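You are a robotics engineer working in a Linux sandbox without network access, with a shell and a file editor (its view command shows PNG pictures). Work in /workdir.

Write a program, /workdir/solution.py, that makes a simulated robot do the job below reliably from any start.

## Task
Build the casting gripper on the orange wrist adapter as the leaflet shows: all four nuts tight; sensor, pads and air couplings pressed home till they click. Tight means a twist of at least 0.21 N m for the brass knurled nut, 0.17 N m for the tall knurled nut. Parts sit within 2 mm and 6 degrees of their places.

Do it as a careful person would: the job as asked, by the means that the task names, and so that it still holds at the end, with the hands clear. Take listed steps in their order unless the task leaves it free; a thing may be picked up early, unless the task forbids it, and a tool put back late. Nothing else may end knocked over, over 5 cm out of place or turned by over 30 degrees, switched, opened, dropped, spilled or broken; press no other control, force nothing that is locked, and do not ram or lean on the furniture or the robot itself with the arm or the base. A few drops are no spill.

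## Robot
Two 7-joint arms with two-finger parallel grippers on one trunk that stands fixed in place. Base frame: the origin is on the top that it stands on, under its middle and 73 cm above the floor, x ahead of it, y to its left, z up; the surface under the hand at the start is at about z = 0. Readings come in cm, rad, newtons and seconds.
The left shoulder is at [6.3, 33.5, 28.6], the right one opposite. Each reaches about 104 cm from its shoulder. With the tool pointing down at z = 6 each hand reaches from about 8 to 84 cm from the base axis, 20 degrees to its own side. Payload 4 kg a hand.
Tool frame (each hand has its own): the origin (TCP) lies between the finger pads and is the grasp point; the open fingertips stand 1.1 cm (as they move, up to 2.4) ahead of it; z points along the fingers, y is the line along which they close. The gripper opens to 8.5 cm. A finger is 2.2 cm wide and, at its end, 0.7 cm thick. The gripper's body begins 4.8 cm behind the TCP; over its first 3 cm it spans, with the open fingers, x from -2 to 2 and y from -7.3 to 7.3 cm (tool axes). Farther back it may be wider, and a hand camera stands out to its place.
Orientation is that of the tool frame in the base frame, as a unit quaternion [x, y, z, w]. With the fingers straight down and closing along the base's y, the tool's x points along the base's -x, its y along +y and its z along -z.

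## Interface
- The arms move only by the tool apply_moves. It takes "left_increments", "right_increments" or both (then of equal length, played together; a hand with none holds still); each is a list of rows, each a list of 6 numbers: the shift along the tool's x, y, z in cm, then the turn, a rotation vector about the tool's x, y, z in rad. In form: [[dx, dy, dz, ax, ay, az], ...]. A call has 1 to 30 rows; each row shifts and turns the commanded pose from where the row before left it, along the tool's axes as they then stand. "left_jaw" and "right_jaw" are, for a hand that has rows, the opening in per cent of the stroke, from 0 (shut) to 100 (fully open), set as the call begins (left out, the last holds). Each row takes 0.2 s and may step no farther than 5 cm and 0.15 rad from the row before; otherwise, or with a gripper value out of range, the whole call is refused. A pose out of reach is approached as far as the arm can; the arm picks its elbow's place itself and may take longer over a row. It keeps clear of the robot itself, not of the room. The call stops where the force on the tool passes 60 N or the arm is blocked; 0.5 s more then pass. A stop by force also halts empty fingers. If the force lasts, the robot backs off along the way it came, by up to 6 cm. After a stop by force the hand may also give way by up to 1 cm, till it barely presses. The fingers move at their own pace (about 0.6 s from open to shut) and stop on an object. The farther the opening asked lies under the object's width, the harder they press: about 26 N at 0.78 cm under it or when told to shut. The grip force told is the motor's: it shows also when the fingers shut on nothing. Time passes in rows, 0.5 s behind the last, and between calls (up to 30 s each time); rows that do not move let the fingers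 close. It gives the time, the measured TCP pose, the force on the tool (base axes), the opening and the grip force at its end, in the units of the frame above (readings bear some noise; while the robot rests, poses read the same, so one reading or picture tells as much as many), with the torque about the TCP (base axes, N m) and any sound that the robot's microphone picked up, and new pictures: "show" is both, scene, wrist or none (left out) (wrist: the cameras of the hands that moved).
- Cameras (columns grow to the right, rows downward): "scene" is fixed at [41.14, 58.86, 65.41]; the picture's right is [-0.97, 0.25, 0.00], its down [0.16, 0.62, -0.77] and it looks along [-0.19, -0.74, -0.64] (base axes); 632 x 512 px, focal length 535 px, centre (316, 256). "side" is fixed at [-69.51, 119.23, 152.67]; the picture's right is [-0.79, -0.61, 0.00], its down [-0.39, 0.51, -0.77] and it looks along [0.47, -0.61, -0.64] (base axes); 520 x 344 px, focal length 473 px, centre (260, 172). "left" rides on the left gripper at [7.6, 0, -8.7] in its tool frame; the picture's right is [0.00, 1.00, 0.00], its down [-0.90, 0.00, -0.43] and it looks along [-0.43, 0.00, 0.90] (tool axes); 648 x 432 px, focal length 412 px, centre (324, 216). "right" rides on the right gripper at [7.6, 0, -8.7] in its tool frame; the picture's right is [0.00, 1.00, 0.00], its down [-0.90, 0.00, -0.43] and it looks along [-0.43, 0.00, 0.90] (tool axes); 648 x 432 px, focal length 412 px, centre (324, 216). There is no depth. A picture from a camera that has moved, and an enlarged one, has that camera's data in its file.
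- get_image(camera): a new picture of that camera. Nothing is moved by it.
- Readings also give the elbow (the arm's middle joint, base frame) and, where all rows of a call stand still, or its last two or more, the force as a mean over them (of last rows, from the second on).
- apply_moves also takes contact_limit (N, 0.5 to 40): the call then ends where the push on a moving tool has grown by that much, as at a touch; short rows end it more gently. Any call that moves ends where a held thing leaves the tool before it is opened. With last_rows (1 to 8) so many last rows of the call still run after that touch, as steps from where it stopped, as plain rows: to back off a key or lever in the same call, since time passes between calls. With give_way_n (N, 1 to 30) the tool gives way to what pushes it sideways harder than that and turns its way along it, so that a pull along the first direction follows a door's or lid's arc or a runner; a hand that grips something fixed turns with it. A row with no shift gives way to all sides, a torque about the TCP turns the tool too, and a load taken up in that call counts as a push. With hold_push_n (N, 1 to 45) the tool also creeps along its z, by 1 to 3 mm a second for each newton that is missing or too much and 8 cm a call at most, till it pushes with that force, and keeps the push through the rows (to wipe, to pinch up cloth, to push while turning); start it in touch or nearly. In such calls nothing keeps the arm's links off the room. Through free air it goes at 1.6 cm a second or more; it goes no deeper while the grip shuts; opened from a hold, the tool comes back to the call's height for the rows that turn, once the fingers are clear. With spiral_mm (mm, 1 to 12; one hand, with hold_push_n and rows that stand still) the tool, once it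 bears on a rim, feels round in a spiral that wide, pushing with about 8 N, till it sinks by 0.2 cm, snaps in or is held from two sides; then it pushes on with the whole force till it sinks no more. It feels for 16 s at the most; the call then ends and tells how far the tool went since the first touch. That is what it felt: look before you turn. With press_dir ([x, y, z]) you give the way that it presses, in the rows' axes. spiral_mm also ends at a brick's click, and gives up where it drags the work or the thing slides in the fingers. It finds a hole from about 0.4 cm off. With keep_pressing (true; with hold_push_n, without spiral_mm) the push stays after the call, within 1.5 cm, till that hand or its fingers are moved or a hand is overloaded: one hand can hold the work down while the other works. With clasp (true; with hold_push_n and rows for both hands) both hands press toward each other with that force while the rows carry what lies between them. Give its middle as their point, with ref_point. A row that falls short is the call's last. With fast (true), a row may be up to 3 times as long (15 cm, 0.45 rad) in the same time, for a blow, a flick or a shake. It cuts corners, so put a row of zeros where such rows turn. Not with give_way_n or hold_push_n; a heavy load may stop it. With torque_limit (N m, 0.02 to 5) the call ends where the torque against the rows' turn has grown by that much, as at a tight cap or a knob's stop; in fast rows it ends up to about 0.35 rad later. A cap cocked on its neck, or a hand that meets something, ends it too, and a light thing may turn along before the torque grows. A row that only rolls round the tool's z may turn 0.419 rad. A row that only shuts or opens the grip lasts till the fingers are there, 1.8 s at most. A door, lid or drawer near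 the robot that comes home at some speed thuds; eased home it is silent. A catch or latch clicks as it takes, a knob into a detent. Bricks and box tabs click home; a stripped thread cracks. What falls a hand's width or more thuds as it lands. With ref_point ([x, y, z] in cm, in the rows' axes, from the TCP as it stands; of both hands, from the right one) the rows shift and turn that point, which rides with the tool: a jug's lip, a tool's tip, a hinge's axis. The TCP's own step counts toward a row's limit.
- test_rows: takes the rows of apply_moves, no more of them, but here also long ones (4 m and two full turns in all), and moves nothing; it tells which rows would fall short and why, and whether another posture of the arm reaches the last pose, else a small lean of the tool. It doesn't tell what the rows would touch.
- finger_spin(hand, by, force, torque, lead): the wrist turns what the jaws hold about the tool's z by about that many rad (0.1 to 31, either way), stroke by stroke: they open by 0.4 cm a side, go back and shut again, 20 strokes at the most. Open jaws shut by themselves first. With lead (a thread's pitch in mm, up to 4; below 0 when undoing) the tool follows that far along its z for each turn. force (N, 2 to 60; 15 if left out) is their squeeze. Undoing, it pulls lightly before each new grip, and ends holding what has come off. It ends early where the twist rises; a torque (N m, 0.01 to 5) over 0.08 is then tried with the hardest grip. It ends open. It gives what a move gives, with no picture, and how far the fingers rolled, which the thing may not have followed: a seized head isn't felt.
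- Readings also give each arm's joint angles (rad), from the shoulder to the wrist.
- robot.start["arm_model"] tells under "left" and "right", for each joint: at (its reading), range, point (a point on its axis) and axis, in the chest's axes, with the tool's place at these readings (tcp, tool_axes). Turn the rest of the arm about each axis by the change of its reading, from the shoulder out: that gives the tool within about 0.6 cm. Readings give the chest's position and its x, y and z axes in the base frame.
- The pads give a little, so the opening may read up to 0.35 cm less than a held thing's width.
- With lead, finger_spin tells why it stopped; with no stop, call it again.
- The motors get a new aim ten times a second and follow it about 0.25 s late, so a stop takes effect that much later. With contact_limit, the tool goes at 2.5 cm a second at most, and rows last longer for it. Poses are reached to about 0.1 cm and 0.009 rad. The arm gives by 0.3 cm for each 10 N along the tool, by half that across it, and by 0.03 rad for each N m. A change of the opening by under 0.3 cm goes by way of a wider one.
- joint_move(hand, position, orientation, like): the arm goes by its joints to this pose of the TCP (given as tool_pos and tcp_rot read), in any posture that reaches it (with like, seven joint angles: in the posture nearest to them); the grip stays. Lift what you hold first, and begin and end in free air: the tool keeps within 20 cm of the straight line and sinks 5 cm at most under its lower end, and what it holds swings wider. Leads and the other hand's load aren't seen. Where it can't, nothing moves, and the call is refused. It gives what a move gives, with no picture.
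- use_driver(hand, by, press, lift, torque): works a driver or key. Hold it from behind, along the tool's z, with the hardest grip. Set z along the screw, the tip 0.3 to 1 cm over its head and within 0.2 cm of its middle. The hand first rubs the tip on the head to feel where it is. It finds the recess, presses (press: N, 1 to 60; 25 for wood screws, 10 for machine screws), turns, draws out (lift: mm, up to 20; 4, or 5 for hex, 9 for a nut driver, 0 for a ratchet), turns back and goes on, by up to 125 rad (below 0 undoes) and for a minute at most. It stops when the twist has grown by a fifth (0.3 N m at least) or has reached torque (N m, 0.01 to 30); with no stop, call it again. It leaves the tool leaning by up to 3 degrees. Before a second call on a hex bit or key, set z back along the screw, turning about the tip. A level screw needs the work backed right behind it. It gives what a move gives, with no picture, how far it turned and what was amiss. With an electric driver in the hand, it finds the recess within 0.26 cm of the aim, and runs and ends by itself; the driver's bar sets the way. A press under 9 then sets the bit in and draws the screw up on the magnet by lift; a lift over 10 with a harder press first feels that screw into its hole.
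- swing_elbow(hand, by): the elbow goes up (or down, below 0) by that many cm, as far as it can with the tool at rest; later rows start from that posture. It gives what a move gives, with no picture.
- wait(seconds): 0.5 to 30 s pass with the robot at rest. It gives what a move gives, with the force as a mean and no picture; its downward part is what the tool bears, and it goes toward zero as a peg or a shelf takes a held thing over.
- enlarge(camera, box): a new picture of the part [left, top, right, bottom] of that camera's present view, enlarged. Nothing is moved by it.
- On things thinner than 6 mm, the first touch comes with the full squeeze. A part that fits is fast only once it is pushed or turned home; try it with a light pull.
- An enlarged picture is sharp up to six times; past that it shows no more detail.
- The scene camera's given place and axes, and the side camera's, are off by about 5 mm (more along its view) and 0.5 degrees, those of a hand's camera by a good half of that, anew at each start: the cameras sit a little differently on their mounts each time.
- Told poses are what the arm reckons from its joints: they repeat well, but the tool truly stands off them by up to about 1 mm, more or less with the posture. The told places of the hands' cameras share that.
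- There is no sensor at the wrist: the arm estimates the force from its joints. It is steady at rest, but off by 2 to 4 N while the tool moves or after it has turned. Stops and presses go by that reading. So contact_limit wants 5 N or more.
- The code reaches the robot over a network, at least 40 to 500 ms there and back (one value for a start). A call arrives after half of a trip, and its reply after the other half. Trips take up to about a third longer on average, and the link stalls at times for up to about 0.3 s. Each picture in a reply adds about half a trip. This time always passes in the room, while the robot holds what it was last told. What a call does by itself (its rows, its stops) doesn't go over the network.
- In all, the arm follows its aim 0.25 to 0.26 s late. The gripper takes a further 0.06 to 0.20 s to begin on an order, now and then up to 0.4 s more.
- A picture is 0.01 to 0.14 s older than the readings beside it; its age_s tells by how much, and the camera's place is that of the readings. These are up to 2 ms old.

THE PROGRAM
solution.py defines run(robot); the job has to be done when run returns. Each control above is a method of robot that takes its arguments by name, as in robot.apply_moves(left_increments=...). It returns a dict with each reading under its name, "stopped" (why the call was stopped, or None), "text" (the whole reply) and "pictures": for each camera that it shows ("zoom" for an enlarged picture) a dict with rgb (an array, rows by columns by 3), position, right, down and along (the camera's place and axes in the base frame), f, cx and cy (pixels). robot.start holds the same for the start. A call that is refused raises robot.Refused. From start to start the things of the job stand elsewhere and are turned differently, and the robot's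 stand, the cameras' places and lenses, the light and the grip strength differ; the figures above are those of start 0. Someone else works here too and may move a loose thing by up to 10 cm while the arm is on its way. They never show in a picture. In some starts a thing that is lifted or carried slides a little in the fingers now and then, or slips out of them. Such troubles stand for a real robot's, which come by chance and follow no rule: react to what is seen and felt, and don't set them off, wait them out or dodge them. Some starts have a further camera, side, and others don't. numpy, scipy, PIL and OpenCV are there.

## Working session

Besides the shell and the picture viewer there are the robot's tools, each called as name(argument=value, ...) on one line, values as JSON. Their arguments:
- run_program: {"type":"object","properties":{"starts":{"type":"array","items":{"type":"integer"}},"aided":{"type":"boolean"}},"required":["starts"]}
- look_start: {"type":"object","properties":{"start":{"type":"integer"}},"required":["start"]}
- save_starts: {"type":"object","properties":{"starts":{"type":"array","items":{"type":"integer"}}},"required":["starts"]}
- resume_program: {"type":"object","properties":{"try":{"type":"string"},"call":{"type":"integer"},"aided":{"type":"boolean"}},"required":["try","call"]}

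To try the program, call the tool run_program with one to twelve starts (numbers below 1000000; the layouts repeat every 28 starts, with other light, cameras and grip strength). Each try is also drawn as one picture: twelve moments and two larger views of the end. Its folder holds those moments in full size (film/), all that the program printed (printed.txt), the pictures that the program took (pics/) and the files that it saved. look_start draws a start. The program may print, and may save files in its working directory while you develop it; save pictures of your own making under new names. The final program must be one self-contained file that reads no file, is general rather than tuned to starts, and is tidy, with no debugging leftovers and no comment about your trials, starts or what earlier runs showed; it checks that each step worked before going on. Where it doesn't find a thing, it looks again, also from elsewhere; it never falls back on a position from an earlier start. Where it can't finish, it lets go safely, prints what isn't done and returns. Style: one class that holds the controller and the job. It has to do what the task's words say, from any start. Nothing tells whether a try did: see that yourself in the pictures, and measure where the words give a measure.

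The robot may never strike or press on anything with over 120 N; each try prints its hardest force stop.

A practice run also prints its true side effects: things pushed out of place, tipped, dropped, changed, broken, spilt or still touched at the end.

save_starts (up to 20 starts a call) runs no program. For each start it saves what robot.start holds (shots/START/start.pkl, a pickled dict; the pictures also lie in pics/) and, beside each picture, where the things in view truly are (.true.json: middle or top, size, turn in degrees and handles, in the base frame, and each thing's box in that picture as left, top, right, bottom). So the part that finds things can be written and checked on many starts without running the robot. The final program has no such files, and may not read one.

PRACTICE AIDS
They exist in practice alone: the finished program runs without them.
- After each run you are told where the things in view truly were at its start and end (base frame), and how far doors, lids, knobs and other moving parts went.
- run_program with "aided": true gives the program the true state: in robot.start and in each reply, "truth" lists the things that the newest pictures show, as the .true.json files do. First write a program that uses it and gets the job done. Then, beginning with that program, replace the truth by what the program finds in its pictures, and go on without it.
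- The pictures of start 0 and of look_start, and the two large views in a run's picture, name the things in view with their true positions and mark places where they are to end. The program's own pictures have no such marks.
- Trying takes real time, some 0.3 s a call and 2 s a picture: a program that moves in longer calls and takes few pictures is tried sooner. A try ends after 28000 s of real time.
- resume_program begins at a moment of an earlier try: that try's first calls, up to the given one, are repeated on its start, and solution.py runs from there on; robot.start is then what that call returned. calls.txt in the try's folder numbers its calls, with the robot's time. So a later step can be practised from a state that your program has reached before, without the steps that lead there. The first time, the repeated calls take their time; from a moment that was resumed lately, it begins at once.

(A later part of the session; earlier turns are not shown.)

View /workdir/pics/tall.png

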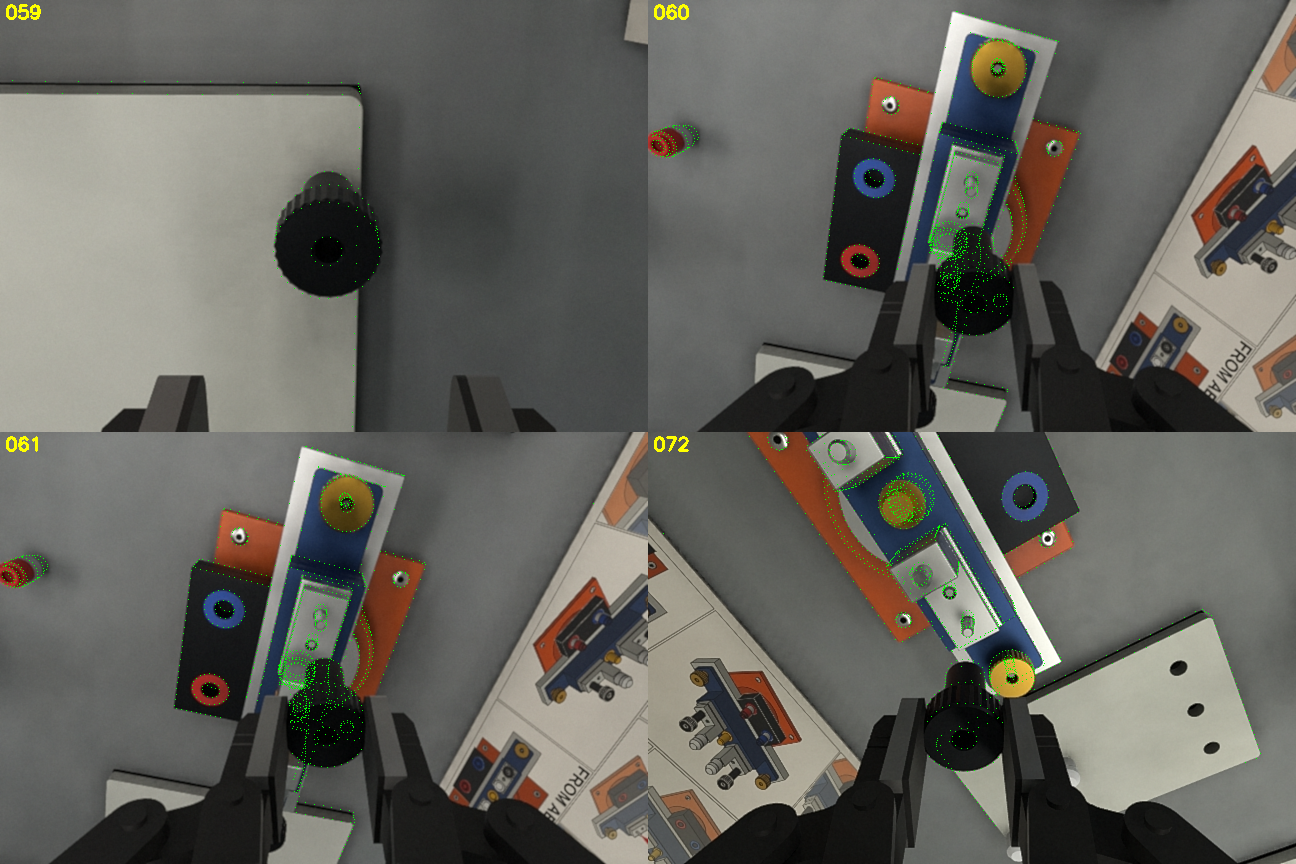

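```bash
cd /workdir; ls; ls dev; wc -l dev/p*.py
```

```text
__pycache__
dev
pics
runs
shots
solution.py
start0
tools_truth.py
_all.py
base.py
build.sh
c1.py
data.py
devlib.py
e1.py
ed.py
explore.py
fake.py
furn.pkl
id.pkl
id_old.pkl
kin.py
lg.sh
m1.pkl
m1.py
m2.pkl
m2.py
m3.py
m4.py
mk.sh
p0_head.py
p1_shapes.py
p2_parts.py
p3_vision.py
p4_space.py
p5_find.py
p5b_identify.py
p5c_grasp.py
p6_motion.py
p7_survey.py
p8_plan.py
p9_job.py
rl.py
sheet.py
t1.py
t_body.py
t_cal.py
t_dry.py
t_hold.py
t_id.py
t_plan.py
v_id.py
w1.py
   189 dev/p0_head.py
   158 dev/p1_shapes.py
    81 dev/p2_parts.py
   168 dev/p3_vision.py
   107 dev/p4_space.py
   153 dev/p5_find.py
   173 dev/p5b_identify.py
   121 dev/p5c_grasp.py
   239 dev/p6_motion.py
   144 dev/p7_survey.py
   141 dev/p8_plan.py
   335 dev/p9_job.py
  2009 total
```

```bash
cd /workdir/dev; cat p0_head.py p1_shapes.py p2_parts.py
```

```text
"""Builds the casting gripper on the orange wrist adapter, step by step as the leaflet shows.

Lengths are in cm, angles in rad and forces in N. A pose is a 4 x 4 matrix in the base frame.
"""
import functools
import itertools
from types import SimpleNamespace as Record

import cv2
import numpy as np
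from scipy.spatial.distance import cdist
from scipy.spatial.transform import Rotation

HANDS = ("left", "right")
OTHER = dict(zip(HANDS, HANDS[::-1]))
EX, EY, EZ = np.eye(3)


# ---------------------------------------------------------------- poses

def unit(v):
    v = np.asarray(v, float)
    return v / np.maximum(np.linalg.norm(v, axis=-1, keepdims=True), 1e-12)


def turn(vector):
    return Rotation.from_rotvec(np.array(vector, float)).as_matrix()


def turn_vector(matrix):
    return Rotation.from_matrix(matrix).as_rotvec()


def angle(a, b):
    return np.arccos(np.clip(np.sum(unit(a) * unit(b), axis=-1), -1, 1))


def heading(a):
    return np.array([np.cos(a), np.sin(a), 0.0])


def pose(place=(0, 0, 0), axes=None):
    result = np.eye(4)
    result[:3, 3] = place
    if axes is not None:
        result[:3, :3] = axes
    return result


def shifted(frame, by):
    return pose(by) @ frame


def inverse(frame):
    return pose(-frame[:3, 3] @ frame[:3, :3], frame[:3, :3].T)


def carry(frame, points):
    """Points of a frame, in the frame's parent."""
    return np.asarray(points) @ frame[:3, :3].T + frame[:3, 3]


def local(frame, points):
    """Points of the frame's parent, in the frame."""
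    return (np.asarray(points) - frame[:3, 3]) @ frame[:3, :3]


def axes_from(z, x):
    """Axes with this z, and with x as near to the given one as can be."""
    z = unit(z)
    y = np.cross(z, x)
    y = unit(y if np.linalg.norm(y) > 1e-6 else np.cross(z, np.roll(z, 1) + [0.1, 0.2, 0.3]))
    return np.column_stack([np.cross(y, z), y, z])


def line(start, end, step=4.8, swing=0.145):
    """Evenly spaced poses that lead straight from one pose to another."""
    shift, vector = end[:3, 3] - start[:3, 3], turn_vector(start[:3, :3].T @ end[:3, :3])
    count = int(max(np.linalg.norm(shift) / step, np.linalg.norm(vector) / swing)) + 1
    return [pose(start[:3, 3] + shift * k / count, start[:3, :3] @ turn(vector * k / count))
            for k in range(1, count + 1)]


def through(poses, **pace):
    """Poses that lead from the first of these through all the others."""
    return [step for start, end in zip(poses, poses[1:]) for step in line(start, end, **pace)]


def backed(frame, by):
    return frame @ pose((0, 0, -by))


def apart(a, b):
    """The distance between two poses, and the angle between them."""
    return np.linalg.norm(a[:3, 3] - b[:3, 3]), np.linalg.norm(turn_vector(a[:3, :3].T @ b[:3, :3]))


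def rows_along(start, path):
    steps = [inverse(a) @ b for a, b in zip([start] + list(path), path)]
    return [[float(v) for v in (*s[:3, 3], *turn_vector(s[:3, :3]))] for s in steps]


# ---------------------------------------------------------------- arms

def read_arm(start, hand):
    """The arm's chain of joints in the base frame, stretched straight up."""
    told = start["arm_model"][hand]
    chest = pose(start["chest position"], np.array(start["chest axes"]).T)
    arm = Record(points=carry(chest, told["point"]), axes=unit(np.array(told["axis"]) @ chest[:3, :3].T),
                 tool=chest @ pose(told["tcp"], np.array(told["tool_axes"]).T), limit=np.array(told["range"]))
    tool, points, axes = forward(arm, -np.array([told["at"]]))
    arm.tool, arm.points, arm.axes = tool[0], points[0], axes[0]
    arm.tool[:3, :3] = turn(turn_vector(arm.tool[:3, :3]))
    arm.shoulder = np.append(arm.points[0, :2], arm.points[1, 2])
    arm.lengths = np.diff([*arm.points[1::2, 2], arm.tool[2, 3]])
    return arm


def forward(arm, joints):
    """Tool poses, joint places and joint axes for rows of joint angles."""
    count = len(joints)
    links = np.tile(np.eye(4), (count, 7, 1, 1))
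    links[..., :3, :3] = turn((joints[..., None] * arm.axes).reshape(-1, 3)).reshape(count, 7, 3, 3)
    links[..., :3, 3] = arm.points - np.einsum("njab,jb->nja", links[..., :3, :3], arm.points)
    for j in range(1, 7):
        links[:, j] = links[:, j - 1] @ links[:, j]
    points = np.einsum("njab,jb->nja", links[..., :3, :3], arm.points) + links[..., :3, 3]
    return links[:, 6] @ arm.tool, points, np.einsum("njab,jb->nja", links[..., :3, :3], arm.axes)


def approach(arm, joints, goals, rounds):
    """Moves the joints toward the goals by least change, as the arm does; also tells what is left."""
    for _ in range(rounds):
        tools, points, axes = forward(arm, joints)
        miss = np.hstack([(goals[:, :3, 3] - tools[:, :3, 3]) / 100,
                          turn_vector(goals[:, :3, :3] @ tools[:, :3, :3].transpose(0, 2, 1))])
        rates = np.concatenate([np.cross(axes, tools[:, None, :3, 3] - points) / 100, axes], axis=2)
        gain = np.linalg.solve(rates.transpose(0, 2, 1) @ rates + 1e-6 * np.eye(6), miss[..., None])
        joints = joints + np.clip((rates @ gain)[..., 0], -0.5, 0.5)
    return joints, np.linalg.norm(miss, axis=1)


def joint_room(arm, joints):
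    """How far the joints stay from their ends; the elbow's angle, which the pose alone decides, needs less room."""
    return (np.minimum(joints - arm.limit[:, 0], arm.limit[:, 1] - joints) * [1, 1, 1, 3, 1, 1, 1]).min(axis=-1)


def postures(arm, goals):
    """Elbow-up joint angles for each goal, and how far they stay from the joints' ends (below 0: no posture)."""
    goals = np.asarray(goals)
    upper, fore, hand = arm.lengths
    wrist = goals[:, :3, 3] - hand * goals[:, :3, 2] - arm.shoulder
    reach = np.linalg.norm(wrist, axis=1)
    bend = np.arccos(np.clip((reach ** 2 - upper ** 2 - fore ** 2) / (2 * upper * fore), -0.95, 0.98))
    joints = np.zeros((len(goals), 7))
    joints[:, 0] = np.arctan2(wrist[:, 1], wrist[:, 0]) * np.sign(arm.axes[0, 2])
    joints[:, 1] = angle(wrist, EZ) - np.arctan2(fore * np.sin(bend), upper + fore * np.cos(bend))
    joints[:, 3] = bend
    left = arm.tool[:3, :3] @ forward(arm, joints)[0][:, :3, :3].transpose(0, 2, 1) @ goals[:, :3, :3] @ arm.tool[:3, :3].T
    joints[:, 4] = np.arctan2(left[:, 1, 2], left[:, 0, 2]) * np.sign(arm.axes[4, 2])
    joints[:, 5] = np.arccos(np.clip(left[:, 2, 2], -1, 1))
    joints[:, 6] = np.arctan2(left[:, 2, 1], -left[:, 2, 0]) * np.sign(arm.axes[6, 2])
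    mirrored = np.abs(joints[:, 4]) > np.where(joints[:, 5] < 0.7, np.pi / 2, 2.2)
    roll = joints[:, 4] - np.pi * np.sign(joints[:, 4]) * mirrored
    roll = np.clip(roll, -3 * joints[:, 5], 3 * joints[:, 5])
    joints[:, 6] = (joints[:, 6] + joints[:, 4] - roll + np.pi) % (2 * np.pi) - np.pi
    joints[:, 4], joints[:, 5] = roll, np.where(mirrored, -joints[:, 5], joints[:, 5])
    joints, miss = approach(arm, joints, goals, 4)
    room = np.minimum(joint_room(arm, joints), joints[:, 3] - 0.35)
    return joints, np.where(miss < 2e-3, room, -1.0)


def follow(arm, joints, path):
    """The joint angles that the arm passes along a path of poses, and the worst that it misses one by."""
    passed, worst = [np.asarray(joints)], 0.0
    for goal in path:
        reached, miss = approach(arm, passed[-1][None], goal[None], 3)
        passed, worst = passed + [reached[0]], max(worst, miss[0])
    return np.array(passed), worst


def sweep(arm, start, end):
    """The poses that the tool passes while all joints turn evenly, a row apart."""
    shares = np.linspace(0, 1, 25)
    tools = forward(arm, start + shares[:, None] * (end - start))[0]
    turns = np.linalg.norm(turn_vector(tools[1:, :3, :3] @ tools[:-1, :3, :3].transpose(0, 2, 1)), axis=1)
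    rows = np.append(0, np.cumsum(np.maximum(np.linalg.norm(np.diff(tools[:, :3, 3], axis=0), axis=1) / 4.6, turns / 0.14)))
    shares = np.interp(np.linspace(0, rows[-1], int(rows[-1]) + 2)[1:], rows, shares)
    return list(forward(arm, start + shares[:, None] * (end - start))[0])


# ---------------------------------------------------------------- shapes

def block(x, y, z, colour):
    return Record(low=np.array([x[0], y[0], z[0]], float), high=np.array([x[1], y[1], z[1]], float),
                  profile=None, colour=colour)


def turned(profile, colour, x=0.0, y=0.0):
    """A round solid about z, from (radius, height) pairs going up; the colour None makes it a hole."""
    profile = np.array(profile, float)
    profile[:, 1] += np.arange(len(profile)) * 1e-6
    radius = profile[:, 0].max()
    return Record(low=np.array([x - radius, y - radius, profile[0, 1]]), profile=profile, colour=colour,
                  high=np.array([x + radius, y + radius, profile[-1, 1]]), at=np.array([x, y, 0.0]))


def rod(radius, bottom, top, colour, x=0.0, y=0.0, bevel=(0, 0)):
    lower = [(radius - bevel[0], bottom)] * bool(bevel[0]) + [(radius, bottom + bevel[0])]
    upper = [(radius, top - bevel[1])] + [(radius - bevel[1], top)] * bool(bevel[1])
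    return turned(lower + upper, colour, x, y)


def face_gaps(solid, points):
    x, y, z = points[..., 0], points[..., 1], points[..., 2]
    height = np.maximum(solid.low[2] - z, z - solid.high[2])
    if solid.profile is not None:
        return height, np.hypot(x - solid.at[0], y - solid.at[1]) - np.interp(z, solid.profile[:, 1], solid.profile[:, 0])
    return height, np.maximum(solid.low[0] - x, x - solid.high[0]), np.maximum(solid.low[1] - y, y - solid.high[1])


def solid_gap(solid, points):
    """About how far points lie outside a solid; below 0 inside."""
    return functools.reduce(np.maximum, face_gaps(solid, points))


def solid_distance(solid, points):
    gaps = np.array(face_gaps(solid, points))
    return np.linalg.norm(np.maximum(gaps, 0), axis=0) + np.minimum(gaps.max(axis=0), 0)


def shape_gap(shape, points):
    gap = np.min([solid_gap(solid, points) for solid in shape.solids], axis=0)
    for hole in shape.holes:
        gap = np.maximum(gap, -solid_gap(hole, points))
    return gap


def solid_edges(solid, spacing):
    """Points along a solid's edges, with the edges' directions and the length that each point stands for."""
    if solid.profile is not None:
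        for radius, z in solid.profile:
            count = max(12, int(2 * np.pi * radius / spacing))
            a = (np.arange(count) + 0.5) * 2 * np.pi / count
            yield (solid.at + np.column_stack([radius * np.cos(a), radius * np.sin(a), np.full(count, z)]),
                   np.column_stack([-np.sin(a), np.cos(a), np.zeros(count)]), 2 * np.pi * radius / count)
        return
    size = solid.high - solid.low
    for axis, a, b in itertools.product(range(3), (0, 1), (0, 1)):
        count = max(2, int(size[axis] / (spacing * max(1, size[axis] / 8))))
        share = np.roll(np.column_stack([(np.arange(count) + 0.5) / count, np.full(count, a), np.full(count, b)]), axis, 1)
        yield solid.low + share * size, np.tile(np.eye(3)[axis], (count, 1)), size[axis] / count


def make_shape(*pieces, spacing=0.22):
    """A thing made of solids and holes, with the edges that can show on it."""
    shape = Record(solids=[p for p in pieces if p.colour], holes=[p for p in pieces if not p.colour], spacing=spacing)
    shape.low = np.min([s.low for s in shape.solids], axis=0)
    shape.high = np.max([s.high for s in shape.solids], axis=0)
    shape.middle, shape.radius = (shape.low + shape.high) / 2, np.linalg.norm(shape.high - shape.low) / 2
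    for solid in shape.solids:
        solid.rim = np.vstack([run[0] for run in solid_edges(solid, min(spacing, 0.5))])
    runs = [run for piece in pieces for run in solid_edges(piece, spacing)]
    points, ways = np.vstack([r[0] for r in runs]), np.vstack([r[1] for r in runs])
    lengths = np.concatenate([np.full(len(r[0]), r[2]) for r in runs])
    side = unit(np.cross(ways, [0.31, 0.17, 0.93]))
    a = np.arange(24)[:, None, None] * np.pi / 12
    around = points + 0.012 * (np.cos(a) * side + np.sin(a) * np.cross(ways, side))
    inside = shape_gap(shape, around) < 0
    colours = np.array([s.colour for s in shape.solids])[np.argmin([solid_gap(s, around) for s in shape.solids], axis=0)]
    mixed = [len(set(c[i])) > 1 for c, i in zip(colours.T, inside.T)]
    filled = inside.sum(axis=0)
    real = (filled > 0) & (filled < 24) & ((np.abs(filled - 12) > 1) | mixed)
    _, first = np.unique(points[real].round(2), axis=0, return_index=True)
    shape.points, shape.ways, shape.lengths = points[real][first], ways[real][first], lengths[real][first]
    return shape


def thing(shape, frame, kind=None):
    return Record(shape=shape, frame=frame, kind=kind)


def middle_of(item):
    return carry(item.frame, item.shape.middle)


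def tilt_of(item):
    return angle(item.frame[:3, 2], EZ)


def is_level(item):
    return abs(item.frame[2, 2]) > 1 - 1e-9


def outline_edges(shape, eye):
    """The lines where the round faces of a shape turn away from the eye."""
    points, ways, lengths = [np.zeros((0, 3))], [np.zeros((0, 3))], [np.zeros(0)]
    for solid in shape.solids:
        if solid.profile is None:
            continue
        x, y, z = eye - solid.at
        for (r0, z0), (r1, z1) in zip(solid.profile, solid.profile[1:]):
            lean = (r0 + (r1 - r0) / (z1 - z0) * (z - z0)) / max(np.hypot(x, y), 1e-6)
            if z1 - z0 < 0.15 or abs(lean) >= 1:
                continue
            count = int((z1 - z0) / shape.spacing) + 1
            for sign in (-1, 1):
                out = heading(np.arctan2(y, x) + sign * np.arccos(lean))
                start, run = solid.at + r0 * out + z0 * EZ, (r1 - r0) * out + (z1 - z0) * EZ
                points.append(start + np.outer((np.arange(count) + 0.5) / count, run))
                ways.append(np.tile(unit(run), (count, 1)))
                lengths.append(np.full(count, np.linalg.norm(run) / count))
    points, ways, lengths = np.vstack(points), np.vstack(ways), np.concatenate(lengths)
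    keep = np.abs(shape_gap(shape, points)) < 0.01
    return points[keep], ways[keep], lengths[keep]


def hidden(shape, points, eye):
    """Which points the shape hides from the eye, all in the shape's frame."""
    result = np.zeros(len(points), bool)
    rays = unit(eye - points)
    scale = 1 / np.where(np.abs(rays) < 1e-9, 1e-9, rays)
    for solid in shape.solids:
        a, b = (solid.low + 0.008 - points) * scale, (solid.high - 0.008 - points) * scale
        near, far = np.maximum(np.minimum(a, b).max(axis=1), 0.015), np.maximum(a, b).min(axis=1)
        hit = np.flatnonzero((far > near) & ~result)
        if len(hit):
            along = near[hit, None] + (far - near)[hit, None] * np.linspace(0.1, 0.98, 10) ** 2
            probes = points[hit, None] + along[..., None] * rays[hit, None]
            inside = solid_gap(solid, probes) < -0.004
            for hole in shape.holes:
                inside &= solid_gap(hole, probes) > 0.004
            result[hit] = inside.any(axis=1)
    return result


def shown_edges(shape, frame, eye, screens=()):
    """Edge points of a placed shape that the eye sees past the shape itself and past the screens."""
    own_eye = local(frame, eye)
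    points, ways, lengths = (np.concatenate(pair) for pair in
                             zip((shape.points, shape.ways, shape.lengths), outline_edges(shape, own_eye)))
    keep = ~hidden(shape, points, own_eye)
    points, ways, lengths = carry(frame, points[keep]), ways[keep] @ frame[:3, :3].T, lengths[keep]
    for screen in screens:
        keep = ~hidden(screen.shape, local(screen.frame, points), local(screen.frame, eye))
        points, ways, lengths = points[keep], ways[keep], lengths[keep]
    return points, ways, lengths


# ---------------------------------------------------------------- the things of the job

def bore(radius, bottom, top, x=0.0, y=0.0, flare=0.0):
    ends = [(radius + flare, bottom - 0.005), (radius + flare, top + 0.005)]
    return turned([ends[0], *[(radius, bottom + flare), (radius, top - flare)] * bool(flare), ends[1]], None, x, y)


def coupling_shape(colour):
    return make_shape(rod(0.6, 0, 1, "metal", bevel=(0.12, 0)), rod(0.85, 1, 1.8, "metal"), rod(0.9, 1.8, 3, colour),
                      rod(0.7, 3, 3.4, colour), bore(0.42, 2.8, 3.4))


PLATE, BAR, STUD, PORT, FLANGE, JAW = 0.83, 5.2, 11.8, np.array([-5.6, 3.2]), 0.68, 4.2
ADAPTER = make_shape(
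    block((-7.45, 7.45), (-8.45, 8.45), (0, PLATE), "orange"), rod(5.6, PLATE, 3.2, "orange", bevel=(0, 0.3)),
    rod(4.5, 3.2, 3.84, "metal"), block((-3, 3), (-13.8, 13.8), (3.84, BAR), "metal"), bore(1.31, BAR - 0.6, BAR),
    block((-7.98, -3), (-5.47, 5.47), (3.3, BAR), "black"),
    *(piece for side, colour in ((1, "blue"), (-1, "red")) for piece in (
        rod(0.29, BAR, 7.25, "metal", 0, side * STUD), rod(1.32, BAR - 0.5, BAR + 0.004, colour, *PORT * [1, side]),
        bore(0.63, BAR - 1.1, BAR + 0.004, *PORT * [1, side]),
        *(rod(0.57, PLATE, 1.1, "metal", x, side * 7) for x in (-6, 6)))), spacing=0.35)
TABLE = make_shape(block((-100, 200), (-200, 200), (-50, 0), "table"), spacing=4)
WALLS = make_shape(block((37, 90), (-200, 200), (0, 200), "wall"), block((-100, 90), (-99, -59.5), (0, 200), "wall"), spacing=4)
NEIGHBOUR = make_shape(block((-18, 14), (47.5, 75), (0, 6.5), "others"), spacing=4)
CLUTTER = make_shape(block((-100, 200), (-200, 200), (-50, 5.5), "others"), spacing=4)
HALO = make_shape(block((-9, 5), (-15, 15), (-20, 4.5), "others"), spacing=4)
LEAFLET = make_shape(block((0, 25), (-22.2, 22.2), (0, 29.7), "paper"), spacing=4)
LEAFLET_FACE = make_shape(block((0, 0.02), (-21, 21), (0, 29.7), "paper"), spacing=0.2)
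LEAFLET_ZONE = make_shape(block((0, 25), (-38, 38), (0, 30), "paper"), spacing=4)
LEAFLET_LEAN = turn(0.47 * EY)
BOARD = make_shape(block((-12, 12), (-7.5, 7.5), (0, 1.5), "board"), spacing=0.3)
SHAPES = {
    "ring": make_shape(rod(1.24, 0, 1.24, "brass", bevel=(0.1, 0.1)), bore(0.79, 0, 1.24, flare=0.1)),
    "body": make_shape(
        block((-2, 2), (-13, 13), (0, FLANGE), "blue"), block((-2.2, 2.2), (-8, 8), (FLANGE, 3.4), "blue"),
        rod(1.16, 2.9, 3.404, "yellow"), bore(0.62, 2.4, 3.404),
        *(piece for side in (1, -1) for piece in (
            bore(0.33, 0, FLANGE, 0, side * STUD), block((-1.39, 1.39), sorted((side * 1.83, side * 7.78)), (3.4, JAW), "metal"),
            rod(0.29, JAW, 4.96, "metal", 0, side * 4.6), rod(0.29, JAW, 6.4, "metal", 0, side * 6.4))), spacing=0.3),
    "brass nut": make_shape(rod(0.7, 0, 0.77, "brass"), rod(1.37, 0.77, 2, "brass"), bore(0.37, 0, 2)),
    "sensor": make_shape(rod(0.6, 0, 1, "metal", bevel=(0.1, 0)), rod(0.75, 1, 2.8, "yellow", bevel=(0, 0.15))),
    "finger": make_shape(block((0, 5.8), (-1.2, 1.2), (0, 0.8), "metal"), block((0, 1.8), (-1.2, 1.2), (0.8, 3.5), "metal"),
                         rod(0.4, 3.5, 4.4, "metal", 0.9, bevel=(0, 0.1)), bore(0.34, 0, 0.8, 2.9), bore(0.34, 0, 0.8, 4.7)),
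    "tall nut": make_shape(rod(0.74, 0, 2.6, "black"), rod(1.25, 2.6, 3.8, "black"), bore(0.37, 0, 3.8)),
    "pad": make_shape(rod(1.1, 0, 1, "seam"), turned([(1.1, 1), (1.1, 1.6), (0.7, 2.1)], "white"), bore(0.44, 0, 1)),
    "blue coupling": coupling_shape("blue"),
    "red coupling": coupling_shape("red"),
}

# How a part is held: its width between the fingers, the height of its waist, that of the fingertips while it is fitted,
# and the slant from which it surely rocks back upright.
# How it goes in: how high over its place it meets the rim, how high it bears once it has entered, and what makes it fast.
KINDS = {
    "ring": Record(width=2.48, waist=0.62, tip=0.62, rocks=0.3, rim=0.6, entered=0.0, twist=None, clicks=False),
    "body": Record(width=4.4, waist=2.0, tip=1.2, rocks=0.0, rim=2.05, entered=0.0, twist=None, clicks=False),
    "brass nut": Record(width=2.74, waist=1.38, tip=0.85, rocks=0.13, rim=1.37, entered=0.6, twist=0.21, clicks=False),
    "sensor": Record(width=1.5, waist=1.9, tip=1.3, rocks=0.0, rim=1.0, entered=0.4, twist=None, clicks=True),
    "finger": Record(width=2.4, waist=2.0, tip=0.3, rocks=0.13, rim=2.2, entered=0.0, twist=None, clicks=False),
    "tall nut": Record(width=2.5, waist=3.2, tip=2.8, rocks=0.0, rim=1.4, entered=0.6, twist=0.17, clicks=False),
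    "pad": Record(width=2.2, waist=0.8, tip=0.35, rocks=0.26, rim=0.9, entered=0.4, twist=None, clicks=True),
    "blue coupling": Record(width=1.8, waist=2.2, tip=1.7, rocks=0.0, rim=1.0, entered=0.4, twist=None, clicks=True),
    "red coupling": Record(width=1.8, waist=2.2, tip=1.7, rocks=0.0, rim=1.0, entered=0.4, twist=None, clicks=True),
}
THREAD_PITCH = 0.1
FREE_RUN = 35.0
ROLL_STEP = 0.24
ROUNDS = 12


def leaflet_steps():
    """The parts in the leaflet's order, each with its seat on the adapter (host None) or on the part of an earlier step."""
    steps = [("ring", None, pose((0, 0, BAR - 0.6))), ("body", None, pose((0, 0, BAR))),
             *(("brass nut", None, pose((0, side * STUD, BAR + FLANGE))) for side in (1, -1)),
             ("sensor", 1, pose((0, 0, 2.4))),
             *(("finger", 1, pose((0, side * 1.7, JAW), turn(side * np.pi / 2 * EZ))) for side in (1, -1)),
             *(("tall nut", 1, pose((0, side * 6.4, JAW + 0.8))) for side in (1, -1)),
             *(("pad", finger, pose((0.9, 0, 3.5))) for finger in (5, 6)),
             ("blue coupling", None, pose((*PORT, BAR - 1))), ("red coupling", None, pose((*PORT * [1, -1], BAR - 1)))]
    return [Record(number=k, kind=kind, host=host, seat=seat, part=None) for k, (kind, host, seat) in enumerate(steps)]
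```

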